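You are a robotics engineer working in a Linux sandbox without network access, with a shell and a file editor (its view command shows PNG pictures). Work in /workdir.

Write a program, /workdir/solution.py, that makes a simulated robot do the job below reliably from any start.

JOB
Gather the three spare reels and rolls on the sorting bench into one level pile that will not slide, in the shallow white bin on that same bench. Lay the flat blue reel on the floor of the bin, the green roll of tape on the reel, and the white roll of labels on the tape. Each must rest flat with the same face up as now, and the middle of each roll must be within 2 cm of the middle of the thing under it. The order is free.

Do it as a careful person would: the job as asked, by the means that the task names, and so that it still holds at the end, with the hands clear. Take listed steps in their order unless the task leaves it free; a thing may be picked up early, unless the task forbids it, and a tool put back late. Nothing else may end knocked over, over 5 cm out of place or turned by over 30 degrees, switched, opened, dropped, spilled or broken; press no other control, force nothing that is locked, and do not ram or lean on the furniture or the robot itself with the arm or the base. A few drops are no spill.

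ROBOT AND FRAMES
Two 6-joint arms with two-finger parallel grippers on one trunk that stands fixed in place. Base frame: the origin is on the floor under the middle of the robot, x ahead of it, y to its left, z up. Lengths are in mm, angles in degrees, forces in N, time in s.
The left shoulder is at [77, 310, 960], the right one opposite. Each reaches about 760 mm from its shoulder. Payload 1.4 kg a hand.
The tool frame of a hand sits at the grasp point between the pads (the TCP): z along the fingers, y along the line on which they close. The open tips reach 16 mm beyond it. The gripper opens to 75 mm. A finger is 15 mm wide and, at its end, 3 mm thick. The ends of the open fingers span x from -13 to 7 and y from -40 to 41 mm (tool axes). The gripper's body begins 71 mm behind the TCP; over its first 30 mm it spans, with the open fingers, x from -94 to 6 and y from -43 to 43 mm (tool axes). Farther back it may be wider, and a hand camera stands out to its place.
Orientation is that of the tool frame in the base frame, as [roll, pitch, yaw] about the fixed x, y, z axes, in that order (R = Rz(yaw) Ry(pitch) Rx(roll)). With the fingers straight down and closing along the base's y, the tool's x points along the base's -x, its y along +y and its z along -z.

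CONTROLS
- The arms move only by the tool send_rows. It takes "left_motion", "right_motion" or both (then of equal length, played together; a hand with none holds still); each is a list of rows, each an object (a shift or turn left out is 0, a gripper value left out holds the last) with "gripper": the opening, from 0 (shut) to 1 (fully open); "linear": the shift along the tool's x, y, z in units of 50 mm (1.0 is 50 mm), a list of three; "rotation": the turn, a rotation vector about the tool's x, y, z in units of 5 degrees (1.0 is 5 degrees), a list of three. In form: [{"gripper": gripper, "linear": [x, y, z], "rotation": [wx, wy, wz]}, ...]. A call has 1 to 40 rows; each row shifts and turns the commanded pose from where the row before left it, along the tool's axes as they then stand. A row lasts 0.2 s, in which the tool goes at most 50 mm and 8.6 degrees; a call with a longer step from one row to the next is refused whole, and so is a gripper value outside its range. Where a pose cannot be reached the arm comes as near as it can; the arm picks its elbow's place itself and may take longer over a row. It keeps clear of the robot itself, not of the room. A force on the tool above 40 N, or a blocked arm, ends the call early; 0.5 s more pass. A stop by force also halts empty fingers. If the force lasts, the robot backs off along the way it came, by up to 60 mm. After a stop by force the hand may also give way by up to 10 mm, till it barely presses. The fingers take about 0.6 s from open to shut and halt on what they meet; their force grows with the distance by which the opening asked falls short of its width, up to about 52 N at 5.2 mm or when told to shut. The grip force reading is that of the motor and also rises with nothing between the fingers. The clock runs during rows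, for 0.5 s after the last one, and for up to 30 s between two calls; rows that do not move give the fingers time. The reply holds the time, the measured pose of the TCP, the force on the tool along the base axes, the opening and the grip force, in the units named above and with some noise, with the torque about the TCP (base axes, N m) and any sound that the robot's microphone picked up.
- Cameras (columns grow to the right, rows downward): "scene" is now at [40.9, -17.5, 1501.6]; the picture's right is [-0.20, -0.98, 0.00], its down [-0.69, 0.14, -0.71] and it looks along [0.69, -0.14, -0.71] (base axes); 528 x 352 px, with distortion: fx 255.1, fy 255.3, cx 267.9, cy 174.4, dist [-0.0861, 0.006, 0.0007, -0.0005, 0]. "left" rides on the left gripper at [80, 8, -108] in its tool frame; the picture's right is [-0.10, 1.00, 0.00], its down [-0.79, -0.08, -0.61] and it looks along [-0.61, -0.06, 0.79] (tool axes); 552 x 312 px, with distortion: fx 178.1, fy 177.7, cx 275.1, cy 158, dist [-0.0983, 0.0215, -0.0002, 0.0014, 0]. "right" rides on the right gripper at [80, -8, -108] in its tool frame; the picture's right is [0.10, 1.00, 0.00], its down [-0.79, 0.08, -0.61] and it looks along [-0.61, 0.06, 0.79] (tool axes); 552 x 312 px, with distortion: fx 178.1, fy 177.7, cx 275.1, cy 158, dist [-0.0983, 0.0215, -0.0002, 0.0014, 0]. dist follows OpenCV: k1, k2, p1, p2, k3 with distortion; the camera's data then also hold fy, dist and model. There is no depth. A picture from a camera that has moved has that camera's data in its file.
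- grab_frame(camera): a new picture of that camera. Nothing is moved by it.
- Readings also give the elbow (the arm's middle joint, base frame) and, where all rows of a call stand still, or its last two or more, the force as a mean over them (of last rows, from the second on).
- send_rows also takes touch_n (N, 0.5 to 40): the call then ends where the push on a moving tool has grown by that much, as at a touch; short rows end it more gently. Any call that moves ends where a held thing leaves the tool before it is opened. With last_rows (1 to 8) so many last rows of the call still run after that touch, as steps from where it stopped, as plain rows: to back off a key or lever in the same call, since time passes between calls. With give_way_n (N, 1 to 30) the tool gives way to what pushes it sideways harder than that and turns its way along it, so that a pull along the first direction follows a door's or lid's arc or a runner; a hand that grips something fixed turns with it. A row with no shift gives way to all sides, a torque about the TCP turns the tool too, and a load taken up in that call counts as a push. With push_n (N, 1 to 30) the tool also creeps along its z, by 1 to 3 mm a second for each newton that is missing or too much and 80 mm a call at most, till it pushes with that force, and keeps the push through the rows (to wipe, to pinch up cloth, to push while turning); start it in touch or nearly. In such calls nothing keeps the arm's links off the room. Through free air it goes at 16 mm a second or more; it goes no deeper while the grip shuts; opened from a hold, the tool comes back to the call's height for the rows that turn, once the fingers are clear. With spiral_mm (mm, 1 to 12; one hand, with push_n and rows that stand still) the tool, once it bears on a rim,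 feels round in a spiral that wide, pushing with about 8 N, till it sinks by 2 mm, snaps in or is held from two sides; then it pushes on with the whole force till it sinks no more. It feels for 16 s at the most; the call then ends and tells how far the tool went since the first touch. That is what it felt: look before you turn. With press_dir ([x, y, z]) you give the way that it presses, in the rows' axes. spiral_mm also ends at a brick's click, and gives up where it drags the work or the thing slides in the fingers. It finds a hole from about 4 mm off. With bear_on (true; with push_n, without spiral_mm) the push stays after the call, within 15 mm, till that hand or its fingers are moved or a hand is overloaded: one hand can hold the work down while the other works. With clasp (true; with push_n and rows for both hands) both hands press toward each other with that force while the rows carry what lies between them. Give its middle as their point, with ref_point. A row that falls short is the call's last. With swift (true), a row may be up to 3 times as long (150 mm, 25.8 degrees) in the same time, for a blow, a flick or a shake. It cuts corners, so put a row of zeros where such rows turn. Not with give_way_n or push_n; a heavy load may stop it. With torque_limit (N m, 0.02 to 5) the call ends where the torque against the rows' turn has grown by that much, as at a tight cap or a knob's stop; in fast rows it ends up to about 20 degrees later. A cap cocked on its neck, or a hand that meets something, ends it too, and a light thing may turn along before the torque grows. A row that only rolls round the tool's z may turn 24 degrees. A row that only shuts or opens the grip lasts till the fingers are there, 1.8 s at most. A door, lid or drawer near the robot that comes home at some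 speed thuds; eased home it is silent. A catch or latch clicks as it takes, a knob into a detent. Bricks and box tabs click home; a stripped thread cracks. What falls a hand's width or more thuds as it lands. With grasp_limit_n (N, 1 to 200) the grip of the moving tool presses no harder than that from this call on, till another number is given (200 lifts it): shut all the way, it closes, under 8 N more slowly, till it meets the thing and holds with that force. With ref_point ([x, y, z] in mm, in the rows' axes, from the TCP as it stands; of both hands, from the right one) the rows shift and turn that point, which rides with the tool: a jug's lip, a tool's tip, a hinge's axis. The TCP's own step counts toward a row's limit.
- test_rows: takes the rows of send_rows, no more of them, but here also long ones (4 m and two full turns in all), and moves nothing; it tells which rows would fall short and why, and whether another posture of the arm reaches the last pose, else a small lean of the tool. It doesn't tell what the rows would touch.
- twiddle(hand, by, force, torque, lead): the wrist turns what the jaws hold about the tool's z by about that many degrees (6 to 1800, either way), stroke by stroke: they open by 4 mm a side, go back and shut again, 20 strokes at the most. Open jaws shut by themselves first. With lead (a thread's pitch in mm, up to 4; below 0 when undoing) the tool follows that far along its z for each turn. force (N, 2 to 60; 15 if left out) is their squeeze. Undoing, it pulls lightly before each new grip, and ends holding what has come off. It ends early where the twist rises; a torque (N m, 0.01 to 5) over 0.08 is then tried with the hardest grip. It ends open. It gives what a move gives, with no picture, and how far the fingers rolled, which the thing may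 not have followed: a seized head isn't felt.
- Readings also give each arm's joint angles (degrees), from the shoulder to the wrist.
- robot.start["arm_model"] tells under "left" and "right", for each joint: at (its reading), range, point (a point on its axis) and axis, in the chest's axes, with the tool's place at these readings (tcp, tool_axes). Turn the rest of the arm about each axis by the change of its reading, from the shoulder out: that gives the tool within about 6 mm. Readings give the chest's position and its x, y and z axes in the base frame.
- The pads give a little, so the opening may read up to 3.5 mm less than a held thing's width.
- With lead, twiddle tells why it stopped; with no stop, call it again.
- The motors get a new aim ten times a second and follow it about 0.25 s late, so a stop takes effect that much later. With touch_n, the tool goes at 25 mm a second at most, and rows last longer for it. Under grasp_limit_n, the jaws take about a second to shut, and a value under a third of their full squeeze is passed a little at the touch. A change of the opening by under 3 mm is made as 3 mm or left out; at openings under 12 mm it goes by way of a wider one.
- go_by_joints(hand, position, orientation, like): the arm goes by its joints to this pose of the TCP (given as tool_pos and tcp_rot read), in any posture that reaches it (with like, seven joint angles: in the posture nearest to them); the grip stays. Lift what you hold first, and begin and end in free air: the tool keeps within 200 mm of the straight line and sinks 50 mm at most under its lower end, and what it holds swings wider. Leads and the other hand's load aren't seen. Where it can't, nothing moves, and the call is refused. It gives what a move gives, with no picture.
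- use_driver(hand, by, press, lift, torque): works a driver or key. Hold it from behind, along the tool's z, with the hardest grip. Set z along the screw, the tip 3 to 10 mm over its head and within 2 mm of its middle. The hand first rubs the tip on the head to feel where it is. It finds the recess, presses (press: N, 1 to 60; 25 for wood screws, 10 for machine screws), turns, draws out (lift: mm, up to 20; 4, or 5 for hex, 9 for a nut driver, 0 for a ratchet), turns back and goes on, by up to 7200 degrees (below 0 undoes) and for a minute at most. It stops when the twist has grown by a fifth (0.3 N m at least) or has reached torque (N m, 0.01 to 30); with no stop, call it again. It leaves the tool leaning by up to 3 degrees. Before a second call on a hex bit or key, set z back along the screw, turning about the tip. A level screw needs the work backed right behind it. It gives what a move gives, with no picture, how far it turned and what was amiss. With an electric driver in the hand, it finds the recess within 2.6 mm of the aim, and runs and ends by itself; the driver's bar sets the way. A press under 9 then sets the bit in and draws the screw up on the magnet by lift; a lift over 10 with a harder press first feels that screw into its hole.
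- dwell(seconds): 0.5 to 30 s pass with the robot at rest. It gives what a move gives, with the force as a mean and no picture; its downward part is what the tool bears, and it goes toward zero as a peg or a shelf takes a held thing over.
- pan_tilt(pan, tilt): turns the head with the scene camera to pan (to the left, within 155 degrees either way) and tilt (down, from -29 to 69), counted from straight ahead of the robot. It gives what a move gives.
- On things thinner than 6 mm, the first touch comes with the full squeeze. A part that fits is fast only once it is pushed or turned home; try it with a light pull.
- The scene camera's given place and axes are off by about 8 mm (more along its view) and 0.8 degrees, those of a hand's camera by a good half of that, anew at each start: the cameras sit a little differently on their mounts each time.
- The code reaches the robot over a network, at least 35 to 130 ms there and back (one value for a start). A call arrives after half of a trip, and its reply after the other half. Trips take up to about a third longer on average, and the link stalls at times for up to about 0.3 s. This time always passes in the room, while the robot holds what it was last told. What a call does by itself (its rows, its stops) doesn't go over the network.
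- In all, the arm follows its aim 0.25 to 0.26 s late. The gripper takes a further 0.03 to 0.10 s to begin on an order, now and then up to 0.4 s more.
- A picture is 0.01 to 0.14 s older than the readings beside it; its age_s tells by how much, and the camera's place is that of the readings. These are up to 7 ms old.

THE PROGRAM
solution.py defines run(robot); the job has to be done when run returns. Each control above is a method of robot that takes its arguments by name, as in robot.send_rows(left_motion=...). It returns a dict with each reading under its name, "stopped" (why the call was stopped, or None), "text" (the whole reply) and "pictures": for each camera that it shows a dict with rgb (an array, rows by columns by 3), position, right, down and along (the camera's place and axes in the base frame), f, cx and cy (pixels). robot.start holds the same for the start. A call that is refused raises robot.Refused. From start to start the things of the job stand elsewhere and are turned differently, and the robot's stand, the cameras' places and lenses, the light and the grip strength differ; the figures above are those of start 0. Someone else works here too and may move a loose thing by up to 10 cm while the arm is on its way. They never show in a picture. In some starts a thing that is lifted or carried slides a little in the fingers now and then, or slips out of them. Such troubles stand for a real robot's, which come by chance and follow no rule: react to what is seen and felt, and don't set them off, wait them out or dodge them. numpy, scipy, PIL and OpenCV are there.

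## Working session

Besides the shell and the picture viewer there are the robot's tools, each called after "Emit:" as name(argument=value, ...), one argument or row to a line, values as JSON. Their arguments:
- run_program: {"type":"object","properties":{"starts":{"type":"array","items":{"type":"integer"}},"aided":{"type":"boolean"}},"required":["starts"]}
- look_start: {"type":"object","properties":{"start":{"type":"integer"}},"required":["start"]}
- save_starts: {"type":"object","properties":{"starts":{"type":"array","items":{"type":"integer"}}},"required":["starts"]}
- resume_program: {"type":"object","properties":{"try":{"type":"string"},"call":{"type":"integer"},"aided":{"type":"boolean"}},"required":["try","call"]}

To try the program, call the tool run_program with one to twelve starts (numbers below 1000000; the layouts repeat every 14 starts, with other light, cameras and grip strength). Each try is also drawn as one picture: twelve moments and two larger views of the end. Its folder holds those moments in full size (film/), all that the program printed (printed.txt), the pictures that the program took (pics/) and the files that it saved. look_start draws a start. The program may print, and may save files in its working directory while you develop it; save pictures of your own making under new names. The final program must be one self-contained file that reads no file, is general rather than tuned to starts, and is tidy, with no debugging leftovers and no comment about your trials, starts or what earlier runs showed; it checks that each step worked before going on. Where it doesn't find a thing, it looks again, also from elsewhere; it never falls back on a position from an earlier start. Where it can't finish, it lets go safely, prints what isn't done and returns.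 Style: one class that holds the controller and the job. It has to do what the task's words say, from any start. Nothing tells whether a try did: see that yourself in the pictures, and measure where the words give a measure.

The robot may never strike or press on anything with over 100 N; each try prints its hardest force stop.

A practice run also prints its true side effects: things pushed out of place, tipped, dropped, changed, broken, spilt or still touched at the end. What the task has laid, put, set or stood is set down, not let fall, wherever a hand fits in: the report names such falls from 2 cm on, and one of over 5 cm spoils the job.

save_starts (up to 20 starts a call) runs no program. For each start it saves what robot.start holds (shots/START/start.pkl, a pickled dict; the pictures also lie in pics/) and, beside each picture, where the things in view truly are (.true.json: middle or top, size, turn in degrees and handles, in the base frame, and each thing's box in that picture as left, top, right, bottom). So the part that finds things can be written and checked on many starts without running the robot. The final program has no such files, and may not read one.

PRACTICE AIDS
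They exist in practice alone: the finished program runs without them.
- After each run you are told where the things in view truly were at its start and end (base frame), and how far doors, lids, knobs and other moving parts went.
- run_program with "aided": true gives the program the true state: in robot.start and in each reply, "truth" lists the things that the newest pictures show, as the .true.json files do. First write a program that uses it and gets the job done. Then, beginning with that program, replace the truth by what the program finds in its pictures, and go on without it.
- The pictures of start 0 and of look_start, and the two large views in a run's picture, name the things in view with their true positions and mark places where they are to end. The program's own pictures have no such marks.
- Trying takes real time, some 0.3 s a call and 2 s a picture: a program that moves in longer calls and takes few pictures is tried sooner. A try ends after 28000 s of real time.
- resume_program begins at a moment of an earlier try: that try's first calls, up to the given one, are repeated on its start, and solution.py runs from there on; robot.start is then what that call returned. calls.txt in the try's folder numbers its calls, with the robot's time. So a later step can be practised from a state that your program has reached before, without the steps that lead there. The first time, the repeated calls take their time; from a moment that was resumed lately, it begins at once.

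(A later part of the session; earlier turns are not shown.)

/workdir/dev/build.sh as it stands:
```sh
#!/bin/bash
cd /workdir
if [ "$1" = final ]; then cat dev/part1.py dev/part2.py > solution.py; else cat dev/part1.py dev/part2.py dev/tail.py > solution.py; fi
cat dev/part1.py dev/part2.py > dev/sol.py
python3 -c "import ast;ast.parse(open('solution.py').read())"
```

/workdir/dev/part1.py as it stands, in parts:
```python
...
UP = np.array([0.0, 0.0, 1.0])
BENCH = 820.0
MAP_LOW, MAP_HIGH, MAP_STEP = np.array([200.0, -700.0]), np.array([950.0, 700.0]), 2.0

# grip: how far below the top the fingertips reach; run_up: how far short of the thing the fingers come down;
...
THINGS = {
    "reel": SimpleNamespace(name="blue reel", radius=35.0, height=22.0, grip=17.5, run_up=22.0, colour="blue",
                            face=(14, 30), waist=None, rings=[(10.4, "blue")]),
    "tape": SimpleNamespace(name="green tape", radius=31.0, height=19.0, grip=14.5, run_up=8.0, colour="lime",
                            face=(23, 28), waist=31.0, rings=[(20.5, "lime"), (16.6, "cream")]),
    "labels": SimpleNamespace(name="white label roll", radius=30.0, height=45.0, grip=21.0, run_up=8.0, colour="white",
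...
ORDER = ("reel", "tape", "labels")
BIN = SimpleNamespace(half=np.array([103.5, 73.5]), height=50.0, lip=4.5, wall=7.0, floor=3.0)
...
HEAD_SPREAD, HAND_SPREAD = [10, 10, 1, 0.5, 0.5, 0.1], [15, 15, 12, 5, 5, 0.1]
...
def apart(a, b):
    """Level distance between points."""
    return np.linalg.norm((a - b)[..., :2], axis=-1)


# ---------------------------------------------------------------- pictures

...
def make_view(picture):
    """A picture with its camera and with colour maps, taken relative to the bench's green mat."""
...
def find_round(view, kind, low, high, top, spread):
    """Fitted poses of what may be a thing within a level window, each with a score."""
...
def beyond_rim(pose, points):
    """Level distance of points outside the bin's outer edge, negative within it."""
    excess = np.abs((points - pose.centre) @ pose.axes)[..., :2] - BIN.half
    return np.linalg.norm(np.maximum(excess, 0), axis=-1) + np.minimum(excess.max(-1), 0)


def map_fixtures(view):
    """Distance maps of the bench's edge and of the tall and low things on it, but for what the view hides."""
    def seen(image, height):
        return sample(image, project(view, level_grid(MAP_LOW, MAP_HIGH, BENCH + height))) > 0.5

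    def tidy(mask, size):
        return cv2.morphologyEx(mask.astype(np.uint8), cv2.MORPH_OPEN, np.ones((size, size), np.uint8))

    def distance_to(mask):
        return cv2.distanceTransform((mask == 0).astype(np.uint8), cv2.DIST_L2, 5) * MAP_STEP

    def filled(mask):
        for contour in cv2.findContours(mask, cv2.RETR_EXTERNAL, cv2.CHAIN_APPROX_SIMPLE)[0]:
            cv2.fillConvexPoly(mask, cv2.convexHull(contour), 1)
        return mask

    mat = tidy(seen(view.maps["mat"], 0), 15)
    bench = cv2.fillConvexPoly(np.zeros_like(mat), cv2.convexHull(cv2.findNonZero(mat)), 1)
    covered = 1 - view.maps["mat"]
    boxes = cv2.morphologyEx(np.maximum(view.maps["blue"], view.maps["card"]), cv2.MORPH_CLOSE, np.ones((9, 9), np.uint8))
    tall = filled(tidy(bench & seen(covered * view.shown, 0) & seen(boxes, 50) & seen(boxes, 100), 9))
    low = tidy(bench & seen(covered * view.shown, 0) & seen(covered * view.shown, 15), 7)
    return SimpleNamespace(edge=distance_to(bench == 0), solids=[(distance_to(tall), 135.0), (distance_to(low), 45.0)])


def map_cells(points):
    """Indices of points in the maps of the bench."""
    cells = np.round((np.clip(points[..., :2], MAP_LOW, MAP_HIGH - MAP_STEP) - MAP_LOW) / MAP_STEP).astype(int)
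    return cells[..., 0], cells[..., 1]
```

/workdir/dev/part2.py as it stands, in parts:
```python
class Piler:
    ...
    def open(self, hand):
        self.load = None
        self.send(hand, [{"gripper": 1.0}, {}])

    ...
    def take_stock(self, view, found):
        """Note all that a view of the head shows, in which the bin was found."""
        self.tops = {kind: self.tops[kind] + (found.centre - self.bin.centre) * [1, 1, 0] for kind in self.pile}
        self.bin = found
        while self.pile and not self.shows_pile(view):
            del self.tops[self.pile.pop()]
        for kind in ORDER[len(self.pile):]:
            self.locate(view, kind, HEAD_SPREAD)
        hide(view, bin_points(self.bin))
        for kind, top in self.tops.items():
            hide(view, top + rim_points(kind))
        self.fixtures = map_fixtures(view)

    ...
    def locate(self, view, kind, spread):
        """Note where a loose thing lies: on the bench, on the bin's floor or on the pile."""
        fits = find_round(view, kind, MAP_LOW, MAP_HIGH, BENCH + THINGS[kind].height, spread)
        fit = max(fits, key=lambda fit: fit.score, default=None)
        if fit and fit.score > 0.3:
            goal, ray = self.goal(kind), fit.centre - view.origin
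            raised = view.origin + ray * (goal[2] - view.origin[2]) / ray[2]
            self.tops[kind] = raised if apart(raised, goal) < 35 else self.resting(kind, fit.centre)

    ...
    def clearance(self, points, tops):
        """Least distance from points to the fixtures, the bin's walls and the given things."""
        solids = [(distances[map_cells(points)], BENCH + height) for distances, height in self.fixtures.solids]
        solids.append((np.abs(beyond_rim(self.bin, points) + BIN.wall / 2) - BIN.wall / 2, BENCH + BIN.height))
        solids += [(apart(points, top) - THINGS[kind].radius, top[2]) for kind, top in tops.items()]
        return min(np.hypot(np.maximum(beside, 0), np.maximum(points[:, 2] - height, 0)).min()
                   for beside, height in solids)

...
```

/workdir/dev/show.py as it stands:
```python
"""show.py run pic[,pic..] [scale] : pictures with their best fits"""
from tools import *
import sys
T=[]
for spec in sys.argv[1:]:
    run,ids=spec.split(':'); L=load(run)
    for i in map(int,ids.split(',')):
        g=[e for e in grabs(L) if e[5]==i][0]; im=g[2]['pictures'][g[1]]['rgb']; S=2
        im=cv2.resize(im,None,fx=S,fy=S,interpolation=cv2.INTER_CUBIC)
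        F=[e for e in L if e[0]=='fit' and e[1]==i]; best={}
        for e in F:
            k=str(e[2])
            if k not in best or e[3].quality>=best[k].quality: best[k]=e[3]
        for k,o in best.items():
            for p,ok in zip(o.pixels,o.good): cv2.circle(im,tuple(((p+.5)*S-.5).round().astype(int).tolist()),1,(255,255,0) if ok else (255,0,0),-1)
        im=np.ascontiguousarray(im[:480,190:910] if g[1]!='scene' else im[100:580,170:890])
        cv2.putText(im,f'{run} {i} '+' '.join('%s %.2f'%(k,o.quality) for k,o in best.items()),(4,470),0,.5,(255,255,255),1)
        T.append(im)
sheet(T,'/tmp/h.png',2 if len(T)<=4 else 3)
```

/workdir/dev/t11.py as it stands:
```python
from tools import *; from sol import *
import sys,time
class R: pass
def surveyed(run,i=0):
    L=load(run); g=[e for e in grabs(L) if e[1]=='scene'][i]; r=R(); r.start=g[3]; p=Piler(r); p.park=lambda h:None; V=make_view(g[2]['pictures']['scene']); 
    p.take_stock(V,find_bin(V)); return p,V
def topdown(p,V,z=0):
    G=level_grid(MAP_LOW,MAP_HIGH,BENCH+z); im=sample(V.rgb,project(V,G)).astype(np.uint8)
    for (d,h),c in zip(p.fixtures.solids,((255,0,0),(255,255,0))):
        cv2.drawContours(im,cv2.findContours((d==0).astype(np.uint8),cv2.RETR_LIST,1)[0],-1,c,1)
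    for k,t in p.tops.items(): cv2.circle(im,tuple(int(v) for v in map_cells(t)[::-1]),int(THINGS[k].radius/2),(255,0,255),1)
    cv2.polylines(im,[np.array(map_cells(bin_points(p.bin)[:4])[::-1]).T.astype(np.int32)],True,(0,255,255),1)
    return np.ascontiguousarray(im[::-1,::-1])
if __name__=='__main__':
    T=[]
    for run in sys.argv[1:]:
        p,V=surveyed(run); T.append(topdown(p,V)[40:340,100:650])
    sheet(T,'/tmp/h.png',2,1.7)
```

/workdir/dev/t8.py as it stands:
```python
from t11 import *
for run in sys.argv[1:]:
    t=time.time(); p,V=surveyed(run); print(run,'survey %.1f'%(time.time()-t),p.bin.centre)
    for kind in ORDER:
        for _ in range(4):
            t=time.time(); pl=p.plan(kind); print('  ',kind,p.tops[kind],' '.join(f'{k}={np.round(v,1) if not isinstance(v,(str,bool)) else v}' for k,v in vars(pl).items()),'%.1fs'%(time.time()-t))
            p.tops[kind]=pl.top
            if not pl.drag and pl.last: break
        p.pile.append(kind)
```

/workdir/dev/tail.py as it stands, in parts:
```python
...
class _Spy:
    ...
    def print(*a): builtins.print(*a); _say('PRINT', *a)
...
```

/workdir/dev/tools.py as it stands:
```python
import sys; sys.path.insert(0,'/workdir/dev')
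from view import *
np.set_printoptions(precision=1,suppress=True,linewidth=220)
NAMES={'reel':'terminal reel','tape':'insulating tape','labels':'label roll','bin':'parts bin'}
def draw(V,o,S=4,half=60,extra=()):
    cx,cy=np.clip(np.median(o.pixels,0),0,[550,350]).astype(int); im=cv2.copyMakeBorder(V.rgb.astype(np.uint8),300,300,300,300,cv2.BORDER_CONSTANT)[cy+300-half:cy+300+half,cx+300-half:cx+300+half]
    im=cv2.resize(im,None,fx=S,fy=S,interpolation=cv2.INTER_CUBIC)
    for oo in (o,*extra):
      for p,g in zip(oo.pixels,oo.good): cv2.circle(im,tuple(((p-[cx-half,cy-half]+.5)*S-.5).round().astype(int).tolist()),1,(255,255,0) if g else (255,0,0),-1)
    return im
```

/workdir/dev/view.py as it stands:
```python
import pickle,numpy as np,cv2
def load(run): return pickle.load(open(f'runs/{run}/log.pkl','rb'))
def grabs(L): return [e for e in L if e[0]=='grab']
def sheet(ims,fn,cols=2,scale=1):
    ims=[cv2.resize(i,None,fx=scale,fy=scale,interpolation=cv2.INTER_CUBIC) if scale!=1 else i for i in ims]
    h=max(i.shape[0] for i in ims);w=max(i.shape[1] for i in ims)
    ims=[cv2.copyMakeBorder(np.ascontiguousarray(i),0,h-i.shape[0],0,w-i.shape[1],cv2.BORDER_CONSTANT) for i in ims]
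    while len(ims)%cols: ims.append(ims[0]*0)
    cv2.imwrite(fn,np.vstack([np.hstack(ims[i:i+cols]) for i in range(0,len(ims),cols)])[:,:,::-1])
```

```bash
cd /workdir && cat > dev/t14.py <<'E'
from tools import *; from sol import *
import glob,sys
for d in sorted(glob.glob('runs/00[4-9]*/log.pkl')+glob.glob('runs/0[1-9]*/log.pkl')):
    run=d.split('/')[1]; L=load(run); G=[e for e in grabs(L) if e[1]=='scene']
    for g in G[:1]:
        V=make_view(g[2]['pictures']['scene']); out=[]
        for kind in ORDER:
            tr=g[4].get(NAMES[kind]); 
            if not tr: continue
            F=find_round(V,kind,MAP_LOW,MAP_HIGH,BENCH+THINGS[kind].height,HEAD_SPREAD)
            T=[f for f in F if apart(f.centre,np.array(tr['centre']))<35]; N=[f for f in F if apart(f.centre,np.array(tr['centre']))>=35]
            out.append('%s T %s F %s'%(kind,max([(round(f.score,2),round(f.quality,2)) for f in T],default=None),max([(round(f.score,2),round(f.quality,2)) for f in N],default=None)))
        print(run,' | '.join(out).replace('np.float64',''))
E
python3 dev/t14.py
```

```text
004_start0 reel T ((0.49), (0.58)) F ((0.14), (0.32)) | tape T ((0.52), (0.54)) F None | labels T ((0.79), (0.99)) F ((0.25), (0.52))
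004_start10 reel T ((0.56), (0.59)) F ((0.12), (0.28)) | tape T ((0.63), (0.64)) F None | labels T ((0.8), (0.99)) F ((0.1), (0.23))
004_start3 reel T ((0.49), (0.64)) F ((0.11), (0.2)) | tape T ((0.87), (0.88)) F None | labels T ((0.79), (0.97)) F ((0.24), (0.37))
004_start5 reel T ((0.52), (0.54)) F ((0.08), (0.19)) | tape T ((0.62), (0.63)) F None | labels T ((0.8), (0.99)) F ((0.12), (0.25))
005_start3 reel T ((0.48), (0.63)) F ((0.1), (0.19)) | tape T ((0.9), (0.92)) F None | labels T ((0.79), (0.97)) F ((0.22), (0.39))
005_start5 reel T ((0.54), (0.55)) F ((0.09), (0.21)) | tape T ((0.64), (0.64)) F None | labels T ((0.8), (0.99)) F ((0.14), (0.27))
006_start0 reel T ((0.51), (0.62)) F ((0.14), (0.27)) | tape T ((0.5), (0.52)) F None | labels T ((0.81), (1.0)) F ((0.33), (0.52))
006_start10 reel T ((0.53), (0.56)) F ((0.1), (0.24)) | tape T ((0.67), (0.68)) F None | labels T ((0.82), (1.0)) F ((0.13), (0.24))
006_start3 reel T ((0.48), (0.62)) F ((0.1), (0.19)) | tape T ((0.88), (0.89)) F None | labels T ((0.79), (0.97)) F ((0.23), (0.38))
006_start5 reel T ((0.55), (0.56)) F ((0.09), (0.23)) | tape T ((0.56), (0.57)) F None | labels T ((0.78), (0.97)) F ((0.17), (0.35))
007_start1 reel T ((0.27), (0.54)) F ((0.11), (0.24)) | tape T ((0.47), (0.48)) F None | labels T ((0.82), (1.0)) F ((0.37), (0.48))
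007_start2 reel T ((0.52), (0.56)) F ((0.08), (0.17)) | tape T ((0.78), (0.79)) F None | labels T ((0.85), (0.99)) F ((0.14), (0.38))
007_start4 reel T ((0.42), (0.62)) F ((0.14), (0.24)) | tape T ((0.54), (0.54)) F None | labels T ((0.82), (1.0)) F ((0.16), (0.36))
007_start6 reel T ((0.46), (0.62)) F ((0.1), (0.26)) | tape T ((0.58), (0.59)) F None | labels T ((0.84), (1.0)) F ((0.22), (0.36))
007_start7 reel T ((0.54), (0.56)) F ((0.23), (0.33)) | tape T ((0.58), (0.59)) F None | labels T ((0.8), (0.99)) F ((0.38), (0.47))
```

```bash
cd /workdir && python3 - <<'E'
p='dev/part2.py'; s=open(p).read()
def rep(a,b):
    global s
    assert s.count(a)==1,(s.count(a),a)
    s=s.replace(a,b)
rep('''        self.bin = found
        while''','''        self.bin, self.fixtures = found, map_fixtures(view)
        while''')
rep('''        fit = max(fits, key=lambda fit: fit.score, default=None)
        if fit and fit.score > 0.3:''','''        fits = [fit for fit in fits if self.fixtures.tall[map_cells(fit.centre)] > 20]
        fit = max(fits, key=lambda fit: fit.score, default=None)
        if fit and fit.score > 0.2:''')
rep('''        solids = [(distances[map_cells(points)], BENCH + height) for distances, height in self.fixtures.solids]
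        solids.append((np.abs(beyond_rim(self.bin, points) + BIN.wall / 2) - BIN.wall / 2, BENCH + BIN.height))
''','''        cells = map_cells(points)
        solids = [(self.fixtures.tall[cells], BENCH + TALL), (self.fixtures.low[cells], BENCH + LOW),
                  (np.abs(beyond_rim(self.bin, points) + BIN.wall / 2) - BIN.wall / 2, BENCH + BIN.height)]
''')
open(p,'w').write(s)
p='dev/part1.py'; s=open(p).read()
rep("solids=[(distance_to(tall), 135.0), (distance_to(low), 45.0)])","tall=distance_to(tall), low=distance_to(low))")
rep("BENCH = 820.0\n","BENCH = 820.0\nTALL, LOW = 135.0, 45.0\n")
open(p,'w').write(s)
p='dev/t11.py'; s=open(p).read()
rep("for (d,h),c in zip(p.fixtures.solids,","for d,c in zip((p.fixtures.tall,p.fixtures.low),")
open(p,'w').write(s)
E
dev/build.sh; python3 dev/t8.py 007_start1 007_start2 007_start6 007_start7
```

```text
007_start1 survey 1.0 [508.  -34.9 871.3]
   reel [746.7 203.1 842. ] cost=16.1 hand=left tilt=50 take=-8.0 top=[677.4 212.9 842. ] drag=True 0.4s
   reel [677.4 212.9 842. ] cost=18.7 hand=left tilt=40 take=7.0 put=-27.9 top=[400. 120. 842.] last=False drag=False 0.3s
   reel [400. 120. 842.] cost=5.8 hand=right tilt=20 take=51.0 put=15.6 top=[508.  -34.9 845. ] last=True drag=False 0.0s
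   tape [483.7 188.5 839. ] cost=4.2 hand=left tilt=30 take=-14.7 put=-51.8 top=[508.  -34.9 864. ] last=True drag=False 0.0s
   labels [ 629.8 -301.9  865. ] cost=5.0 hand=right tilt=30 take=-0.2 put=30.6 top=[508.  -34.9 909. ] last=True drag=False 0.0s
007_start2 survey 1.0 [ 540.4 -118.6  877.4]
   reel [603.9 177.6 842. ] cost=13.8 hand=left tilt=25 take=-12.7 put=-30.1 top=[440.  80. 842.] last=False drag=False 0.4s
   reel [440.  80. 842.] cost=6.1 hand=right tilt=20 take=45.0 put=-9.3 top=[ 540.4 -118.6  845. ] last=True drag=False 0.0s
   tape [373.8 205.4 839. ] cost=6.6 hand=right tilt=35 take=58.2 put=-9.3 top=[ 540.4 -118.6  864. ] last=True drag=False 0.0s
   labels [ 636. -285.  865.] cost=4.0 hand=right tilt=30 take=1.5 put=20.7 top=[ 540.4 -118.6  909. ] last=True drag=False 0.0s
007_start6 survey 0.8 [515.5 -40.6 866.5]
   reel [555.3 189.1 842. ] cost=13.0 hand=left tilt=30 take=-12.6 put=-6.8 top=[515.5 -40.6 845. ] last=True drag=False 0.2s
   tape [442.6 232.2 839. ] cost=4.6 hand=left tilt=30 take=-10.1 put=-36.8 top=[515.5 -40.6 864. ] last=True drag=False 0.0s
   labels [ 502.  -189.6  865. ] cost=23.0 hand=right tilt=25 take=-76.0 put=29.7 top=[515.5 -40.6 909. ] last=True drag=False 0.2s
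007_start7 survey 0.9 [ 519.1 -109.8  873.4]
   reel [639.7 149.7 842. ] cost=21.2 hand=left tilt=45 take=-14.5 put=-11.8 top=[ 519.1 -109.8  845. ] last=True drag=False 0.4s
   tape [405.7  50.7 839. ] cost=1.8 hand=right tilt=15 take=30.4 put=37.5 top=[ 519.1 -109.8  864. ] last=True drag=False 0.0s
   labels [ 449.2 -255.5  865. ] cost=1.8 hand=right tilt=20 take=6.5 put=22.5 top=[ 519.1 -109.8  909. ] last=True drag=False 0.0s
```

Emit:
run_program(
  starts=[1,2,6,8,9],
  aided=true,
)

```text
start 1: the program ran to its end; ended at 65 s after 36 calls; force stops 0; side effects: none; picture: runs/008_start1/film.png
truly, at the start (base frame, mm): terminal reel middle [739.0, 194.0, 831.0], turned 111.0 degrees; parts bin middle [510.0, -44.0, 845.0], turned 14.0 degrees; insulating tape middle [480.0, 179.0, 829.0], turned 87.0 degrees; label roll middle [637.0, -314.0, 842.0], turned -129.0 degrees; pinion motor middle [492.0, 493.0, 841.0], turned 64.0 degrees; pinion motor middle [488.0, 446.0, 841.0], turned 158.0 degrees; pinion motor middle [492.0, 402.0, 841.0], turned 57.0 degrees; pinion motor middle [493.0, 354.0, 841.0], turned 27.0 degrees; pinion motor middle [539.0, 490.0, 841.0], turned -58.0 degrees; pinion motor middle [538.0, 446.0, 841.0], turned 46.0 degrees; pinion motor middle [488.0, 309.0, 841.0], turned 166.0 degrees; pinion motor middle [536.0, 401.0, 841.0], turned 131.0 degrees; pinion motor middle [537.0, 355.0, 841.0], turned 96.0 degrees; parts tray middle [560.0, 400.0, 828.0], turned -90.0 degrees; pinion motor middle [582.0, 491.0, 841.0], turned -145.0 degrees; pinion motor middle [583.0, 448.0, 841.0], turned 117.0 degrees
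truly, at the end (base frame, mm): terminal reel middle [739.0, 194.0, 831.0], turned 111.0 degrees; parts bin middle [510.0, -44.0, 845.0], turned 14.0 degrees; insulating tape middle [480.0, 179.0, 829.0], turned 87.0 degrees; label roll middle [637.0, -314.0, 842.0], turned -129.0 degrees; pinion motor middle [492.0, 493.0, 841.0], turned 64.0 degrees; pinion motor middle [488.0, 446.0, 841.0], turned 158.0 degrees; pinion motor middle [492.0, 402.0, 841.0], turned 57.0 degrees
Trouble: the blue reel cannot be reached.
Trouble: the blue reel cannot be reached.
Trouble: the blue reel cannot be reached.
Trouble: the blue reel cannot be reached.
Trouble: the blue reel cannot be reached.
Trouble: the blue reel cannot be reached.
Trouble: the blue reel cannot be reached.
Trouble: the blue reel cannot be reached.
Trouble: the blue reel cannot be reached.
Trouble: the blue reel cannot be reached.
Trouble: the blue reel cannot be reached.
Trouble: the blue reel cannot be reached.
Not piled in the white bin: blue reel, green tape, white label roll.
time 65.0 pics 14 calls 36

start 2: the program ran to its end; ended at 311 s after 204 calls; force stops 0; side effects: none; picture: runs/008_start2/film.png
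truly, at the start (base frame, mm): terminal reel middle [591.0, 182.0, 831.0], turned 53.0 degrees; parts bin middle [542.0, -112.0, 845.0], turned 174.0 degrees; insulating tape middle [366.0, 207.0, 829.0], turned -92.0 degrees; label roll middle [632.0, -273.0, 842.0], turned -91.0 degrees; pinion motor middle [488.0, 309.0, 841.0], turned 166.0 degrees; pinion motor middle [493.0, 354.0, 841.0], turned 27.0 degrees; pinion motor middle [539.0, 308.0, 841.0], turned 27.0 degrees; pinion motor middle [492.0, 402.0, 841.0], turned 57.0 degrees; pinion motor middle [537.0, 355.0, 841.0], turned 96.0 degrees; pinion motor middle [582.0, 307.0, 841.0], turned -103.0 degrees; pinion motor middle [536.0, 401.0, 841.0], turned 131.0 degrees; pinion motor middle [488.0, 446.0, 841.0], turned 158.0 degrees; pinion motor middle [583.0, 353.0, 841.0], turned -122.0 degrees; parts tray middle [560.0, 400.0, 828.0], turned -90.0 degrees; pinion motor middle [538.0, 446.0, 841.0], turned 46.0 degrees; pinion motor middle [584.0, 401.0, 841.0], turned 80.0 degrees
truly, at the end (base frame, mm): terminal reel middle [544.0, -115.0, 835.0], turned -18.0 degrees; parts bin middle [542.0, -112.0, 845.0], turned 173.0 degrees; insulating tape middle [548.0, -117.0, 855.0], turned -162.0 degrees; label roll middle [550.0, -116.0, 887.0], turned -77.0 degrees; pinion motor middle [492.0, 493.0, 841.0], turned 64.0 degrees; pinion motor middle [488.0, 446.0, 841.0], turned 158.0 degrees; pinion motor middle [492.0, 402.0, 841.0], turned 57.0 degrees; pinion motor middle [539.0, 490.0, 841.0], turned -58.0 degrees; pinion motor middle [493.0, 354.0, 841.0], turned 27.0 degrees; pinion motor middle [538.0, 446.0, 841.0], turned 46.0 degrees
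Trouble: the white label roll does not lie flat.
Trouble: the white label roll is not where it was.
Trouble: the white label roll is not where it was.
Trouble: the white label roll is not where it was.
Trouble: the white label roll is not where it was.
Trouble: the white label roll is not where it was.
Trouble: the white label roll is not where it was.
Trouble: the white label roll is not where it was.
Trouble: the white label roll is not where it was.
Trouble: the white label roll is not where it was.
Not piled in the white bin: white label roll.
time 310.4 pics 52 calls 204

start 6: the program ran to its end; ended at 136 s after 100 calls; force stops 0; side effects: none; picture: runs/008_start6/film.png
truly, at the start (base frame, mm): terminal reel middle [554.0, 192.0, 831.0], turned -55.0 degrees; parts bin middle [512.0, -42.0, 845.0], turned 86.0 degrees; insulating tape middle [439.0, 234.0, 829.0], turned 50.0 degrees; label roll middle [501.0, -193.0, 842.0], turned -85.0 degrees; pinion motor middle [538.0, 459.0, 841.0], turned 166.0 degrees; pinion motor middle [543.0, 504.0, 841.0], turned 27.0 degrees; pinion motor middle [589.0, 458.0, 841.0], turned 27.0 degrees; pinion motor middle [587.0, 505.0, 841.0], turned 96.0 degrees; pinion motor middle [632.0, 457.0, 841.0], turned -103.0 degrees; pinion motor middle [542.0, 552.0, 841.0], turned 57.0 degrees
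truly, at the end (base frame, mm): terminal reel middle [509.0, -39.0, 835.0], turned -52.0 degrees; parts bin middle [512.0, -42.0, 845.0], turned 86.0 degrees; insulating tape middle [514.0, -41.0, 855.0], turned 38.0 degrees; label roll middle [515.0, -38.0, 887.0], turned 19.0 degrees; pinion motor middle [538.0, 596.0, 841.0], turned 158.0 degrees; pinion motor middle [542.0, 552.0, 841.0], turned 57.0 degrees
The pile is in the white bin.
time 136.3 pics 23 calls 100

start 8: the program ran to its end; ended at 258 s after 143 calls; force stops 0; side effects: none; picture: runs/008_start8/film.png
truly, at the start (base frame, mm): terminal reel middle [531.0, 89.0, 831.0], turned -37.0 degrees; parts bin middle [465.0, -74.0, 845.0], turned -159.0 degrees; insulating tape middle [366.0, 188.0, 829.0], turned -10.0 degrees; label roll middle [536.0, -320.0, 842.0], turned 144.0 degrees; pinion motor middle [438.0, 259.0, 841.0], turned 166.0 degrees; pinion motor middle [443.0, 304.0, 841.0], turned 27.0 degrees; pinion motor middle [489.0, 258.0, 841.0], turned 27.0 degrees; pinion motor middle [487.0, 305.0, 841.0], turned 96.0 degrees; pinion motor middle [442.0, 352.0, 841.0], turned 57.0 degrees; pinion motor middle [532.0, 257.0, 841.0], turned -103.0 degrees; pinion motor middle [486.0, 351.0, 841.0], turned 131.0 degrees; pinion motor middle [533.0, 303.0, 841.0], turned -122.0 degrees; pinion motor middle [438.0, 396.0, 841.0], turned 158.0 degrees; parts tray middle [510.0, 350.0, 828.0], turned -90.0 degrees; pinion motor middle [534.0, 351.0, 841.0], turned 80.0 degrees; pinion motor middle [488.0, 396.0, 841.0], turned 46.0 degrees
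truly, at the end (base frame, mm): terminal reel middle [531.0, 89.0, 831.0], turned -37.0 degrees; parts bin middle [465.0, -74.0, 845.0], turned -159.0 degrees; insulating tape middle [366.0, 188.0, 829.0], turned -10.0 degrees; label roll middle [536.0, -320.0, 842.0], turned 144.0 degrees; pinion motor middle [442.0, 443.0, 841.0], turned 64.0 degrees; pinion motor middle [438.0, 396.0, 841.0], turned 158.0 degrees; pinion motor middle [442.0, 352.0, 841.0], turned 57.0 degrees; pinion motor middle [489.0, 440.0, 841.0], turned -58.0 degrees; sealed motor can carton middle [530.0, -650.0, 885.0], turned -92.0 degrees; pinion motor middle [488.0, 396.0, 841.0], turned 46.0 degrees; pinion motor middle [443.0, 304.0, 841.0], turned 27.0 degrees
Trouble: the blue reel cannot be reached.
Trouble: the blue reel cannot be reached.
Trouble: the blue reel cannot be reached.
Trouble: the blue reel is not to be seen.
Trouble: the blue reel is not to be seen.
Trouble: the blue reel cannot be reached.
Trouble: the blue reel is not to be seen.
Trouble: the blue reel cannot be reached.
Trouble: the blue reel cannot be reached.
Trouble: the blue reel cannot be reached.
Trouble: the blue reel cannot be reached.
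Trouble: the blue reel cannot be reached.
Not piled in the white bin: blue reel, green tape, white label roll.
time 257.7 pics 63 calls 143

start 9: the program ran to its end; ended at 232 s after 190 calls; force stops 0; side effects: none; picture: runs/008_start9/film.png
truly, at the start (base frame, mm): terminal reel middle [542.0, 120.0, 831.0], turned 22.0 degrees; parts bin middle [540.0, -163.0, 845.0], turned -84.0 degrees; insulating tape middle [500.0, 6.0, 829.0], turned -11.0 degrees; label roll middle [396.0, -167.0, 842.0], turned 93.0 degrees; pinion motor middle [538.0, 446.0, 841.0], turned 158.0 degrees; pinion motor middle [542.0, 402.0, 841.0], turned 57.0 degrees; pinion motor middle [542.0, 493.0, 841.0], turned 64.0 degrees; pinion motor middle [543.0, 354.0, 841.0], turned 27.0 degrees; pinion motor middle [538.0, 309.0, 841.0], turned 166.0 degrees; pinion motor middle [588.0, 446.0, 841.0], turned 46.0 degrees; pinion motor middle [586.0, 401.0, 841.0], turned 131.0 degrees; pinion motor middle [589.0, 490.0, 841.0], turned -58.0 degrees; pinion motor middle [587.0, 355.0, 841.0], turned 96.0 degrees; pinion motor middle [589.0, 308.0, 841.0], turned 27.0 degrees; parts tray middle [610.0, 400.0, 828.0], turned -90.0 degrees; pinion motor middle [633.0, 448.0, 841.0], turned 117.0 degrees
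truly, at the end (base frame, mm): terminal reel middle [543.0, -165.0, 835.0], turned -7.0 degrees; parts bin middle [540.0, -163.0, 845.0], turned -84.0 degrees; insulating tape middle [549.0, -167.0, 855.0], turned 1.0 degrees; label roll middle [550.0, -166.0, 887.0], turned 88.0 degrees; pinion motor middle [542.0, 493.0, 841.0], turned 64.0 degrees; pinion motor middle [538.0, 446.0, 841.0], turned 158.0 degrees
Trouble: the blue reel does not lie flat.
Trouble: the blue reel does not lie flat.
The pile is in the white bin.
time 231.9 pics 43 calls 190
```

```bash
cd /workdir && head -50 runs/008_start1/trace.txt | cut -c1-200 | tail -42; echo; head -44 runs/008_start8/trace.txt | cut -c1-200 | tail -36
```

```text
  #4 PIC 1 scene reel[739. 194. 831.] t0 tape[480. 179. 829.] t0 labels[ 637. -314.  842.] t0 bin[510. -44. 845.] t0
  fit bin q1.00 [508.2 -35.3 871. ] moved [-1.8 -1.3  1. ] n [-0. -0.] doubt [1.2 0.4 1.7 0.3]
  fit reel q0.55 [746.6 203.  842. ] moved [ 4.6  1.  -0. ] n [ 0.1 -0. ] doubt [1.4 0.7 1.  0.5]
  fit reel q0.55 [746.8 203.1 841.9] moved [ 0.1  0.  -0.1] n [ 0.2 -0. ] doubt [1.4 0.7 1.  0.5]
  fit tape q0.52 [483.4 189.1 839. ] moved [3.4 1.1 0. ] n [-0. -0.] doubt [1.  0.6 1.  0.5]
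  fit tape q0.49 [483.3 189.  839.1] moved [-0.  -0.1  0. ] n [-0.1 -0. ] doubt [1.  0.6 1.  0.5]
  fit labels q1.00 [ 629.7 -302.1  864.8] moved [-0.3 -0.1 -0.2] n [ 0.  -0.1] doubt [1.1 0.7 1.  0.5]
  fit labels q1.00 [ 629.8 -302.2  864.7] moved [ 0.1 -0.1 -0.1] n [ 0.  -0.1] doubt [1.1 0.7 1.  0.5]
  fit labels q0.44 [732.9 -73.5 865. ] moved [-1.1  0.5 -0. ] n [ 0. -0.] doubt [1.8 1.  1.  0.5]
  fit labels q0.44 [732.9 -73.2 865. ] moved [-0.   0.3 -0. ] n [ 0.1 -0. ] doubt [1.8 1.  1.  0.5]
approach reel
  plan reel
    => {cost=16.2 hand=left tilt=50 take=-8.0 top=[677.5 212.8 842. ] drag=True}
  park right
  look_from_above left reel [746.8 203.1 842. ] -8.0 50
    travel left [688.2 211.3 930.1] R(h-8 t50.0 r0.0)
      rise left 1039.0
      #5 t18.3 l 26 rows -> [688.8 215.2 935. ] F [-4.6  1.  -0.5] gap 74.9 0.2 
    #6 PIC 2 left reel[739. 194. 831.] t0 tape[480. 179. 829.] t0 labels[ 637. -314.  842.] t0 bin[510. -44. 845.] t0
    fit 74.9 q0.88 [ 0.5 -2.2  0.5] moved [ 0.5 -0.2  0.5] n [ 0. -0.] doubt [0.2 0.1 0.7 0. ]
    sight left view reel [746.8 203.1 842. ] 45.0
      fit reel q0.72 [739.6 192.5 826.2] moved [ 25.9  -7.6 -15.8] n [2.4 0.6] doubt [1.  0.3 0.7 0.8]
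      fit reel q0.73 [739.9 192.5 825.9] moved [ 0.2  0.  -0.2] n [2.3 1. ] doubt [1.  0.3 0.7 0.8]
      => [744.3 194.3 827.8]
    => [744.3 194.3 827.8]
  plan reel
    !! RuntimeError('the blue reel cannot be reached')
  !! RuntimeError('the blue reel cannot be reached')
PRINT Trouble: the blue reel cannot be reached.
recover
  park left
    rise left 1010.0
      #7 t20.4 l 5 rows -> [667.6 217.5 995.4] F [ 0.8  0.6 -2.5] gap 74.9 0.1 
      #8 t21.3 l 2 rows -> [ 665.4  218.4 1011.2] F [ 1.6  0.1 -0.6] gap 74.9 0.1 
    #9 t26.7 l 24 rows -> [ 151.6  557.  1040.4] F [2.2 2.4 2.1] gap 74.9 0.1 
  park right
survey
  #11 PIC 3 scene reel[739. 194. 831.] t0 tape[480. 179. 829.] t0 labels[ 637. -314.  842.] t0 bin[510. -44. 845.] t0
  fit bin q1.00 [508.2 -35.3 870.9] moved [-1.8 -1.3  0.9] n [-0. -0.] doubt [1.2 0.4 1.7 0.3]
  fit reel q0.56 [746.5 202.9 842. ] moved [ 4.5  2.9 -0. ] n [ 0.1 -0. ] doubt [1.4 0.7 1.  0.5]
  fit reel q0.56 [746.7 203.  841.9] moved [ 0.1  0.  -0.1] n [ 0.1 -0. ] doubt [1.4 0.7 1.  0.5]
  fit tape q0.49 [483.1 189.  839. ] moved [3.1 1.  0. ] n [-0. -0.] doubt [1.  0.7 1.  0.5]

  #4 PIC 1 scene reel[531.  89. 831.] t0 tape[366. 188. 829.] t0 labels[ 536. -320.  842.] t0 bin[465. -74. 845.] t0
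  fit bin q0.86 [464.4 -65.6 868.9] moved [ 2.4  0.4 -1.1] n [ 0. -0.] doubt [1.2 0.6 1.8 0.3]
  fit reel q0.62 [533.1  95.5 841.9] moved [-2.9 -6.5 -0.1] n [ 0.1 -0. ] doubt [1.  0.6 1.  0.5]
  fit reel q0.62 [533.2  95.5 841.8] moved [ 0.1 -0.  -0.1] n [ 0.2 -0.1] doubt [1.  0.6 1.  0.5]
  fit tape q0.82 [370.3 196.9 839. ] moved [4.3 2.9 0. ] n [-0. -0.] doubt [0.7 0.5 1.  0.5]
  fit tape q0.80 [370.3 196.7 839.1] moved [-0.1 -0.2  0. ] n [-0. -0.] doubt [0.7 0.6 1.  0.5]
  fit labels q1.00 [ 530.7 -310.   864.8] moved [-3.3  2.  -0.2] n [ 0. -0.] doubt [1.  0.7 1.  0.5]
  fit labels q1.00 [ 530.8 -310.1  864.6] moved [ 0.1 -0.1 -0.2] n [ 0. -0.] doubt [1.  0.7 1.  0.5]
  fit labels q0.41 [587.8 -69.2 865.1] moved [ 0.6 -0.4  0. ] n [0. 0.] doubt [1.6 0.9 1.  0.5]
  #6 PIC 2 scene reel[531.  89. 831.] t0 tape[366. 188. 829.] t0 labels[ 536. -320.  842.] t0 bin[465. -74. 845.] t0
  fit bin q0.98 [459.4 -63.7 867.5] moved [ 1.4  2.3 -2.5] n [0.1 0. ] doubt [1.1 0.5 1.7 0.3]
  fit reel q0.63 [526.9  97.2 841.9] moved [-3.1 -4.8 -0.1] n [ 0.1 -0.1] doubt [1.  0.6 1.  0.5]
  fit reel q0.65 [526.9  97.1 841.8] moved [ 0.  -0.  -0.1] n [ 0.1 -0.1] doubt [1.  0.6 1.  0.5]
  fit tape q0.74 [364.7 198.3 839. ] moved [2.7 2.3 0. ] n [-0. -0.] doubt [0.7 0.6 1.  0.5]
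  fit tape q0.74 [364.7 198.3 839.1] moved [0. 0. 0.] n [-0.1 -0. ] doubt [0.7 0.6 1.  0.5]
  fit labels q0.99 [ 524.1 -307.2  864.8] moved [-1.9  0.8 -0.2] n [ 0. -0.] doubt [0.9 0.7 1.  0.5]
  fit labels q0.99 [ 524.2 -307.4  864.6] moved [ 0.1 -0.1 -0.2] n [ 0.  -0.1] doubt [0.9 0.7 1.  0.5]
  #8 PIC 3 scene reel[531.  89. 831.] t0 tape[366. 188. 829.] t0 labels[ 536. -320.  842.] t0 bin[465. -74. 845.] t0
  fit bin q0.85 [468.8 -69.  869.7] moved [ 2.8  1.  -0.3] n [-0. -0.] doubt [1.3 0.6 1.8 0.3]
  fit reel q0.63 [537.8  92.7 841.9] moved [-2.2 -5.3 -0.1] n [ 0.1 -0. ] doubt [1.  0.6 1.  0.5]
  fit reel q0.63 [537.9  92.7 841.8] moved [ 0.1  0.  -0.1] n [ 0.2 -0.1] doubt [1.  0.6 1.  0.5]
  fit tape q0.79 [374.8 194.1 839.1] moved [4.8 2.1 0.1] n [-0.1 -0. ] doubt [0.7 0.6 1.  0.5]
  fit tape q0.81 [374.8 194.1 839.1] moved [0. 0. 0.] n [-0.1 -0.1] doubt [0.7 0.6 1.  0.5]
  fit labels q1.00 [ 536.2 -313.6  864.8] moved [-1.8  2.4 -0.2] n [-0. -0.] doubt [1.  0.7 1.  0.5]
  fit labels q1.00 [ 536.3 -313.7  864.7] moved [ 0.1 -0.1 -0.2] n [-0.  -0.1] doubt [1.  0.7 1.  0.5]
  fit labels q0.42 [ 612.  -104.6  864.9] moved [-6.  -4.6 -0.1] n [0. 0.] doubt [1.6 0.9 1.  0.5]
search reel
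  park right
  travel left [ 490.  300. 1010.] R(h-0 t15.0 r0.0)
    rise left 1039.4
    #9 t23.2 l 16 rows -> [ 483.9  300.7 1013.3] F [-6.2 -0.4 -3. ] gap 75.0 0.2 
  #10 PIC 4 left reel[531.  89. 831.] t0 tape[366. 188. 829.] t0 labels[ 536. -320.  842.] t0 bin[465. -74. 845.] t0
  fit 75.0 q0.98 [0.7 3.  2.8] moved [ 0.7 -1.  -1.2] n [-0. -0.] doubt [0.2 0.1 0.7 0. ]
  fit reel q0.76 [528.7  91.5 833.7] moved [  4.7 -10.5  -8.3] n [ 3.3 -1.2] doubt [1.3 1.9 2.3 1.1]
  fit reel q0.75 [528.9  91.2 833.4] moved [ 0.2 -0.3 -0.4] n [ 3.4 -1. ] doubt [1.4 1.9 2.4 1.1]
  fit reel q0.46 [ 792.2 -587.5  846.3] moved [6.2 2.5 4.3] n [-0.4 -3.8] doubt [ 5.4 11.8  3.3  1.9]
```

```bash
cd /workdir && grep -n -B22 "does not lie flat')" runs/008_start2/trace.txt | cut -c1-190 | head -30; grep -n -B10 "does not lie flat')" runs/008_start9/trace.txt | cut -c1-190 | head -40; grep -n -B5 "not where it was')" runs/008_start2/trace.txt | cut -c1-190 | head -12
```

```text
394-      #127 t156.2 r 2 rows -> [ 547.1 -119.5  917.4] F [3.1 1.8 0.6] gap 58.1 25.0 
395-      #128 t157.3 r 2 rows -> [ 547.  -119.7  912.3] F [3.5 2.4 0.1] gap 58.1 24.6 
396-      #129 t158.3 r 2 rows -> [ 547.3 -119.3  909.3] F [1.6 1.  1.4] gap 58.1 24.7 
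397-      #130 t159.4 r 2 rows -> [ 548.  -119.5  906.8] F [1.7 1.3 0.5] gap 58.1 24.7 
398-      #131 t160.5 r 2 rows -> [ 549.7 -118.7  905.1] F [3.9 2.2 2.4] gap 58.1 24.6 
399-      #132 t161.5 r 2 rows -> [ 550.9 -118.2  904.9] F [4.6 2.3 3.1] gap 58.1 24.5 
400-      => -1.0
401-    #133 t162.8 r 2 rows -> [ 549.9 -118.4  901.2] F [2.6 1.1 1.9] gap 75.1 0.1 
402-    rise right 936.2
403-      #134 t164.0 r 3 rows -> [ 549.2 -119.   926.9] F [-2.1 -0.8 -1.9] gap 75.1 0.0 
404-      #135 t165.1 r 2 rows -> [ 550.5 -118.6  933.4] F [-0.6  0.4 -2.3] gap 75.1 0.1 
405-  look_from_above right labels [ 547.6 -117.8  909.1] 21.5 30
406-    travel right [ 514.1 -131.   995.5] R(h22 t30.0 r0.0)
407-      rise right 949.4
408-        #136 t166.1 r 2 rows -> [ 550.2 -118.4  951.3] F [-1.3 -0.2 -2. ] gap 75.1 0.1 
409-      #137 t167.6 r 4 rows -> [ 516.9 -130.8  999. ] F [3.6 2.  1.1] gap 75.1 0.0 
410-    #138 PIC 33 right reel[ 544. -115.  835.] t0 tape[ 548. -117.  855.] t0 labels[ 550. -116.  887.] t0 bin[ 542. -112.  845.] t0
411-    fit 75.1 q0.94 [ 2.8 -0.3 -4.5] moved [ 0.8 -0.3 -0.5] n [0. 0.] doubt [0.2 0.1 0.6 0. ]
412-    sight right view labels [ 547.6 -117.8  909.1] 45.0
413-      fit labels q0.46 [ 535.6 -126.3  924.6] moved [-21.   -9.5  15.5] n [-8.7 -3.5] doubt [1.  0.5 1.  0.8]
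414-      fit labels q0.47 [ 532.2 -127.6  928.4] moved [-3.4 -1.4  3.8] n [-10.3  -4.4] doubt [0.8 0.5 0.9 0.8]
415-      fit labels q0.47 [ 535.9 -126.1  924.3] moved [-11.7  -8.3  15.2] n [-8.6 -3.4] doubt [1.  0.6 1.1 0.8]
416:      !! RuntimeError('the white label roll does not lie flat')
417:    !! RuntimeError('the white label roll does not lie flat')
418:  !! RuntimeError('the white label roll does not lie flat')
259-      #81 t97.9 r 5 rows -> [474.    0.2 901.9] F [5.7 5.6 0.8] gap 59.8 26.7 
260-      #82 t98.9 r 2 rows -> [470.4  -1.8 907.2] F [ 2.4  1.2 -1.8] gap 59.8 27.0 
261-    #83 t101.6 r 11 rows -> [ 540.2 -159.6  915.6] F [-2.8 -0.3 -1.5] gap 59.8 26.3 
262-  #84 PIC 21 right reel[ 543. -165.  835.] t0 tape[ 543. -162.  901.] t3 labels[ 396. -167.  842.] t0 bin[ 540. -163.  845.] t0
263-  measure_load view
264-    fit tape q0.75 [ 544.3 -158.   917.1] moved [0.6 0.6 0.4] n [-0.5 -0.2] doubt [0.4 0.2 0.4 0.8]
265-  sight right view reel [ 543.  -159.7  845. ] 45.0
266-    fit reel q0.71 [ 540.9 -164.   849.3] moved [-1.2  0.7  4.3] n [-20.5  -6.6] doubt [0.6 0.4 1.4 2.3]
267-    fit reel q0.75 [ 541.  -163.9  848.6] moved [ 0.2  0.1 -0.7] n [-20.7  -7.4] doubt [0.6 0.4 1.6 2.5]
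268-    fit reel q0.71 [ 540.9 -164.   849.2] moved [-2.1 -4.3  4.2] n [-20.5  -6.6] doubt [0.6 0.4 1.5 2.3]
269:    !! RuntimeError('the blue reel does not lie flat')
270:  !! RuntimeError('the blue reel does not lie flat')
--
361-      #114 t142.2 r 5 rows -> [473.4  -1.7 903.3] F [11.2  8.1  2.1] gap 59.4 26.2 
362-      #115 t143.2 r 2 rows -> [471.2  -3.1 911.2] F [ 5.2  3.7 -0.1] gap 59.4 25.7 
363-    #116 t146.0 r 11 rows -> [ 538.  -159.9  916.8] F [7.  2.2 0.8] gap 59.4 26.5 
364-  #117 PIC 28 right reel[ 543. -165.  835.] t0 tape[ 541. -163.  898.] t2 labels[ 396. -167.  842.] t0 bin[ 540. -163.  845.] t0
365-  measure_load view
366-    fit tape q0.86 [ 542.7 -158.3  913.8] moved [ 0.4  0.3 -0.1] n [-0.3  0. ] doubt [0.4 0.2 0.4 0.7]
367-  sight right view reel [ 543.5 -158.8  845. ] 45.0
368-    fit reel q0.75 [ 540.8 -164.2  848.6] moved [2.2 3.6 3.6] n [-20.9  -6.4] doubt [0.8 0.4 1.9 2.4]
369-    fit reel q0.78 [ 540.4 -164.3  849.4] moved [-0.4 -0.1  0.7] n [-21.2  -6.8] doubt [0.6 0.4 1.4 2.4]
370-    fit reel q0.78 [ 541.  -164.2  848.2] moved [-2.6 -5.4  3.2] n [-20.8  -6.7] doubt [0.9 0.4 2.1 2.3]
371:    !! RuntimeError('the blue reel does not lie flat')
372:  !! RuntimeError('the blue reel does not lie flat')
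437-      rise right 1041.0
438-      #143 t181.2 r 23 rows -> [ 568.5 -171.4  955.2] F [6.3 2.5 2.4] gap 75.1 0.0 
439-    #144 PIC 35 right reel[ 544. -115.  835.] t0 tape[ 548. -117.  855.] t0 labels[ 550. -116.  887.] t0 bin[ 542. -112.  845.] t0
440-    fit 75.1 q0.95 [ 3.1 -0.2 -4.1] moved [-0.9 -0.2  3.9] n [-0.  0.] doubt [0.2 0.1 0.6 0. ]
441-    sight right view labels [ 607.6 -176.4  868. ] 45.0
442:      !! RuntimeError('the white label roll is not where it was')
443:    !! RuntimeError('the white label roll is not where it was')
444:  !! RuntimeError('the white label roll is not where it was')
--
464-      rise right 1040.2
465-      #150 t196.2 r 23 rows -> [ 572.  -171.6  965.3] F [2.7 0.3 1.8] gap 75.1 0.0 
466-    #151 PIC 37 right reel[ 544. -115.  835.] t0 tape[ 548. -117.  855.] t0 labels[ 550. -116.  887.] t0 bin[ 542. -112.  845.] t0
```

```bash
cd /workdir && python3 dev/show.py 008_start2:33,34 008_start9:21 008_start1:2 && cp /tmp/h.png /tmp/h1.png && python3 dev/t11.py 008_start8 008_start9
```

```text
(no output)
```

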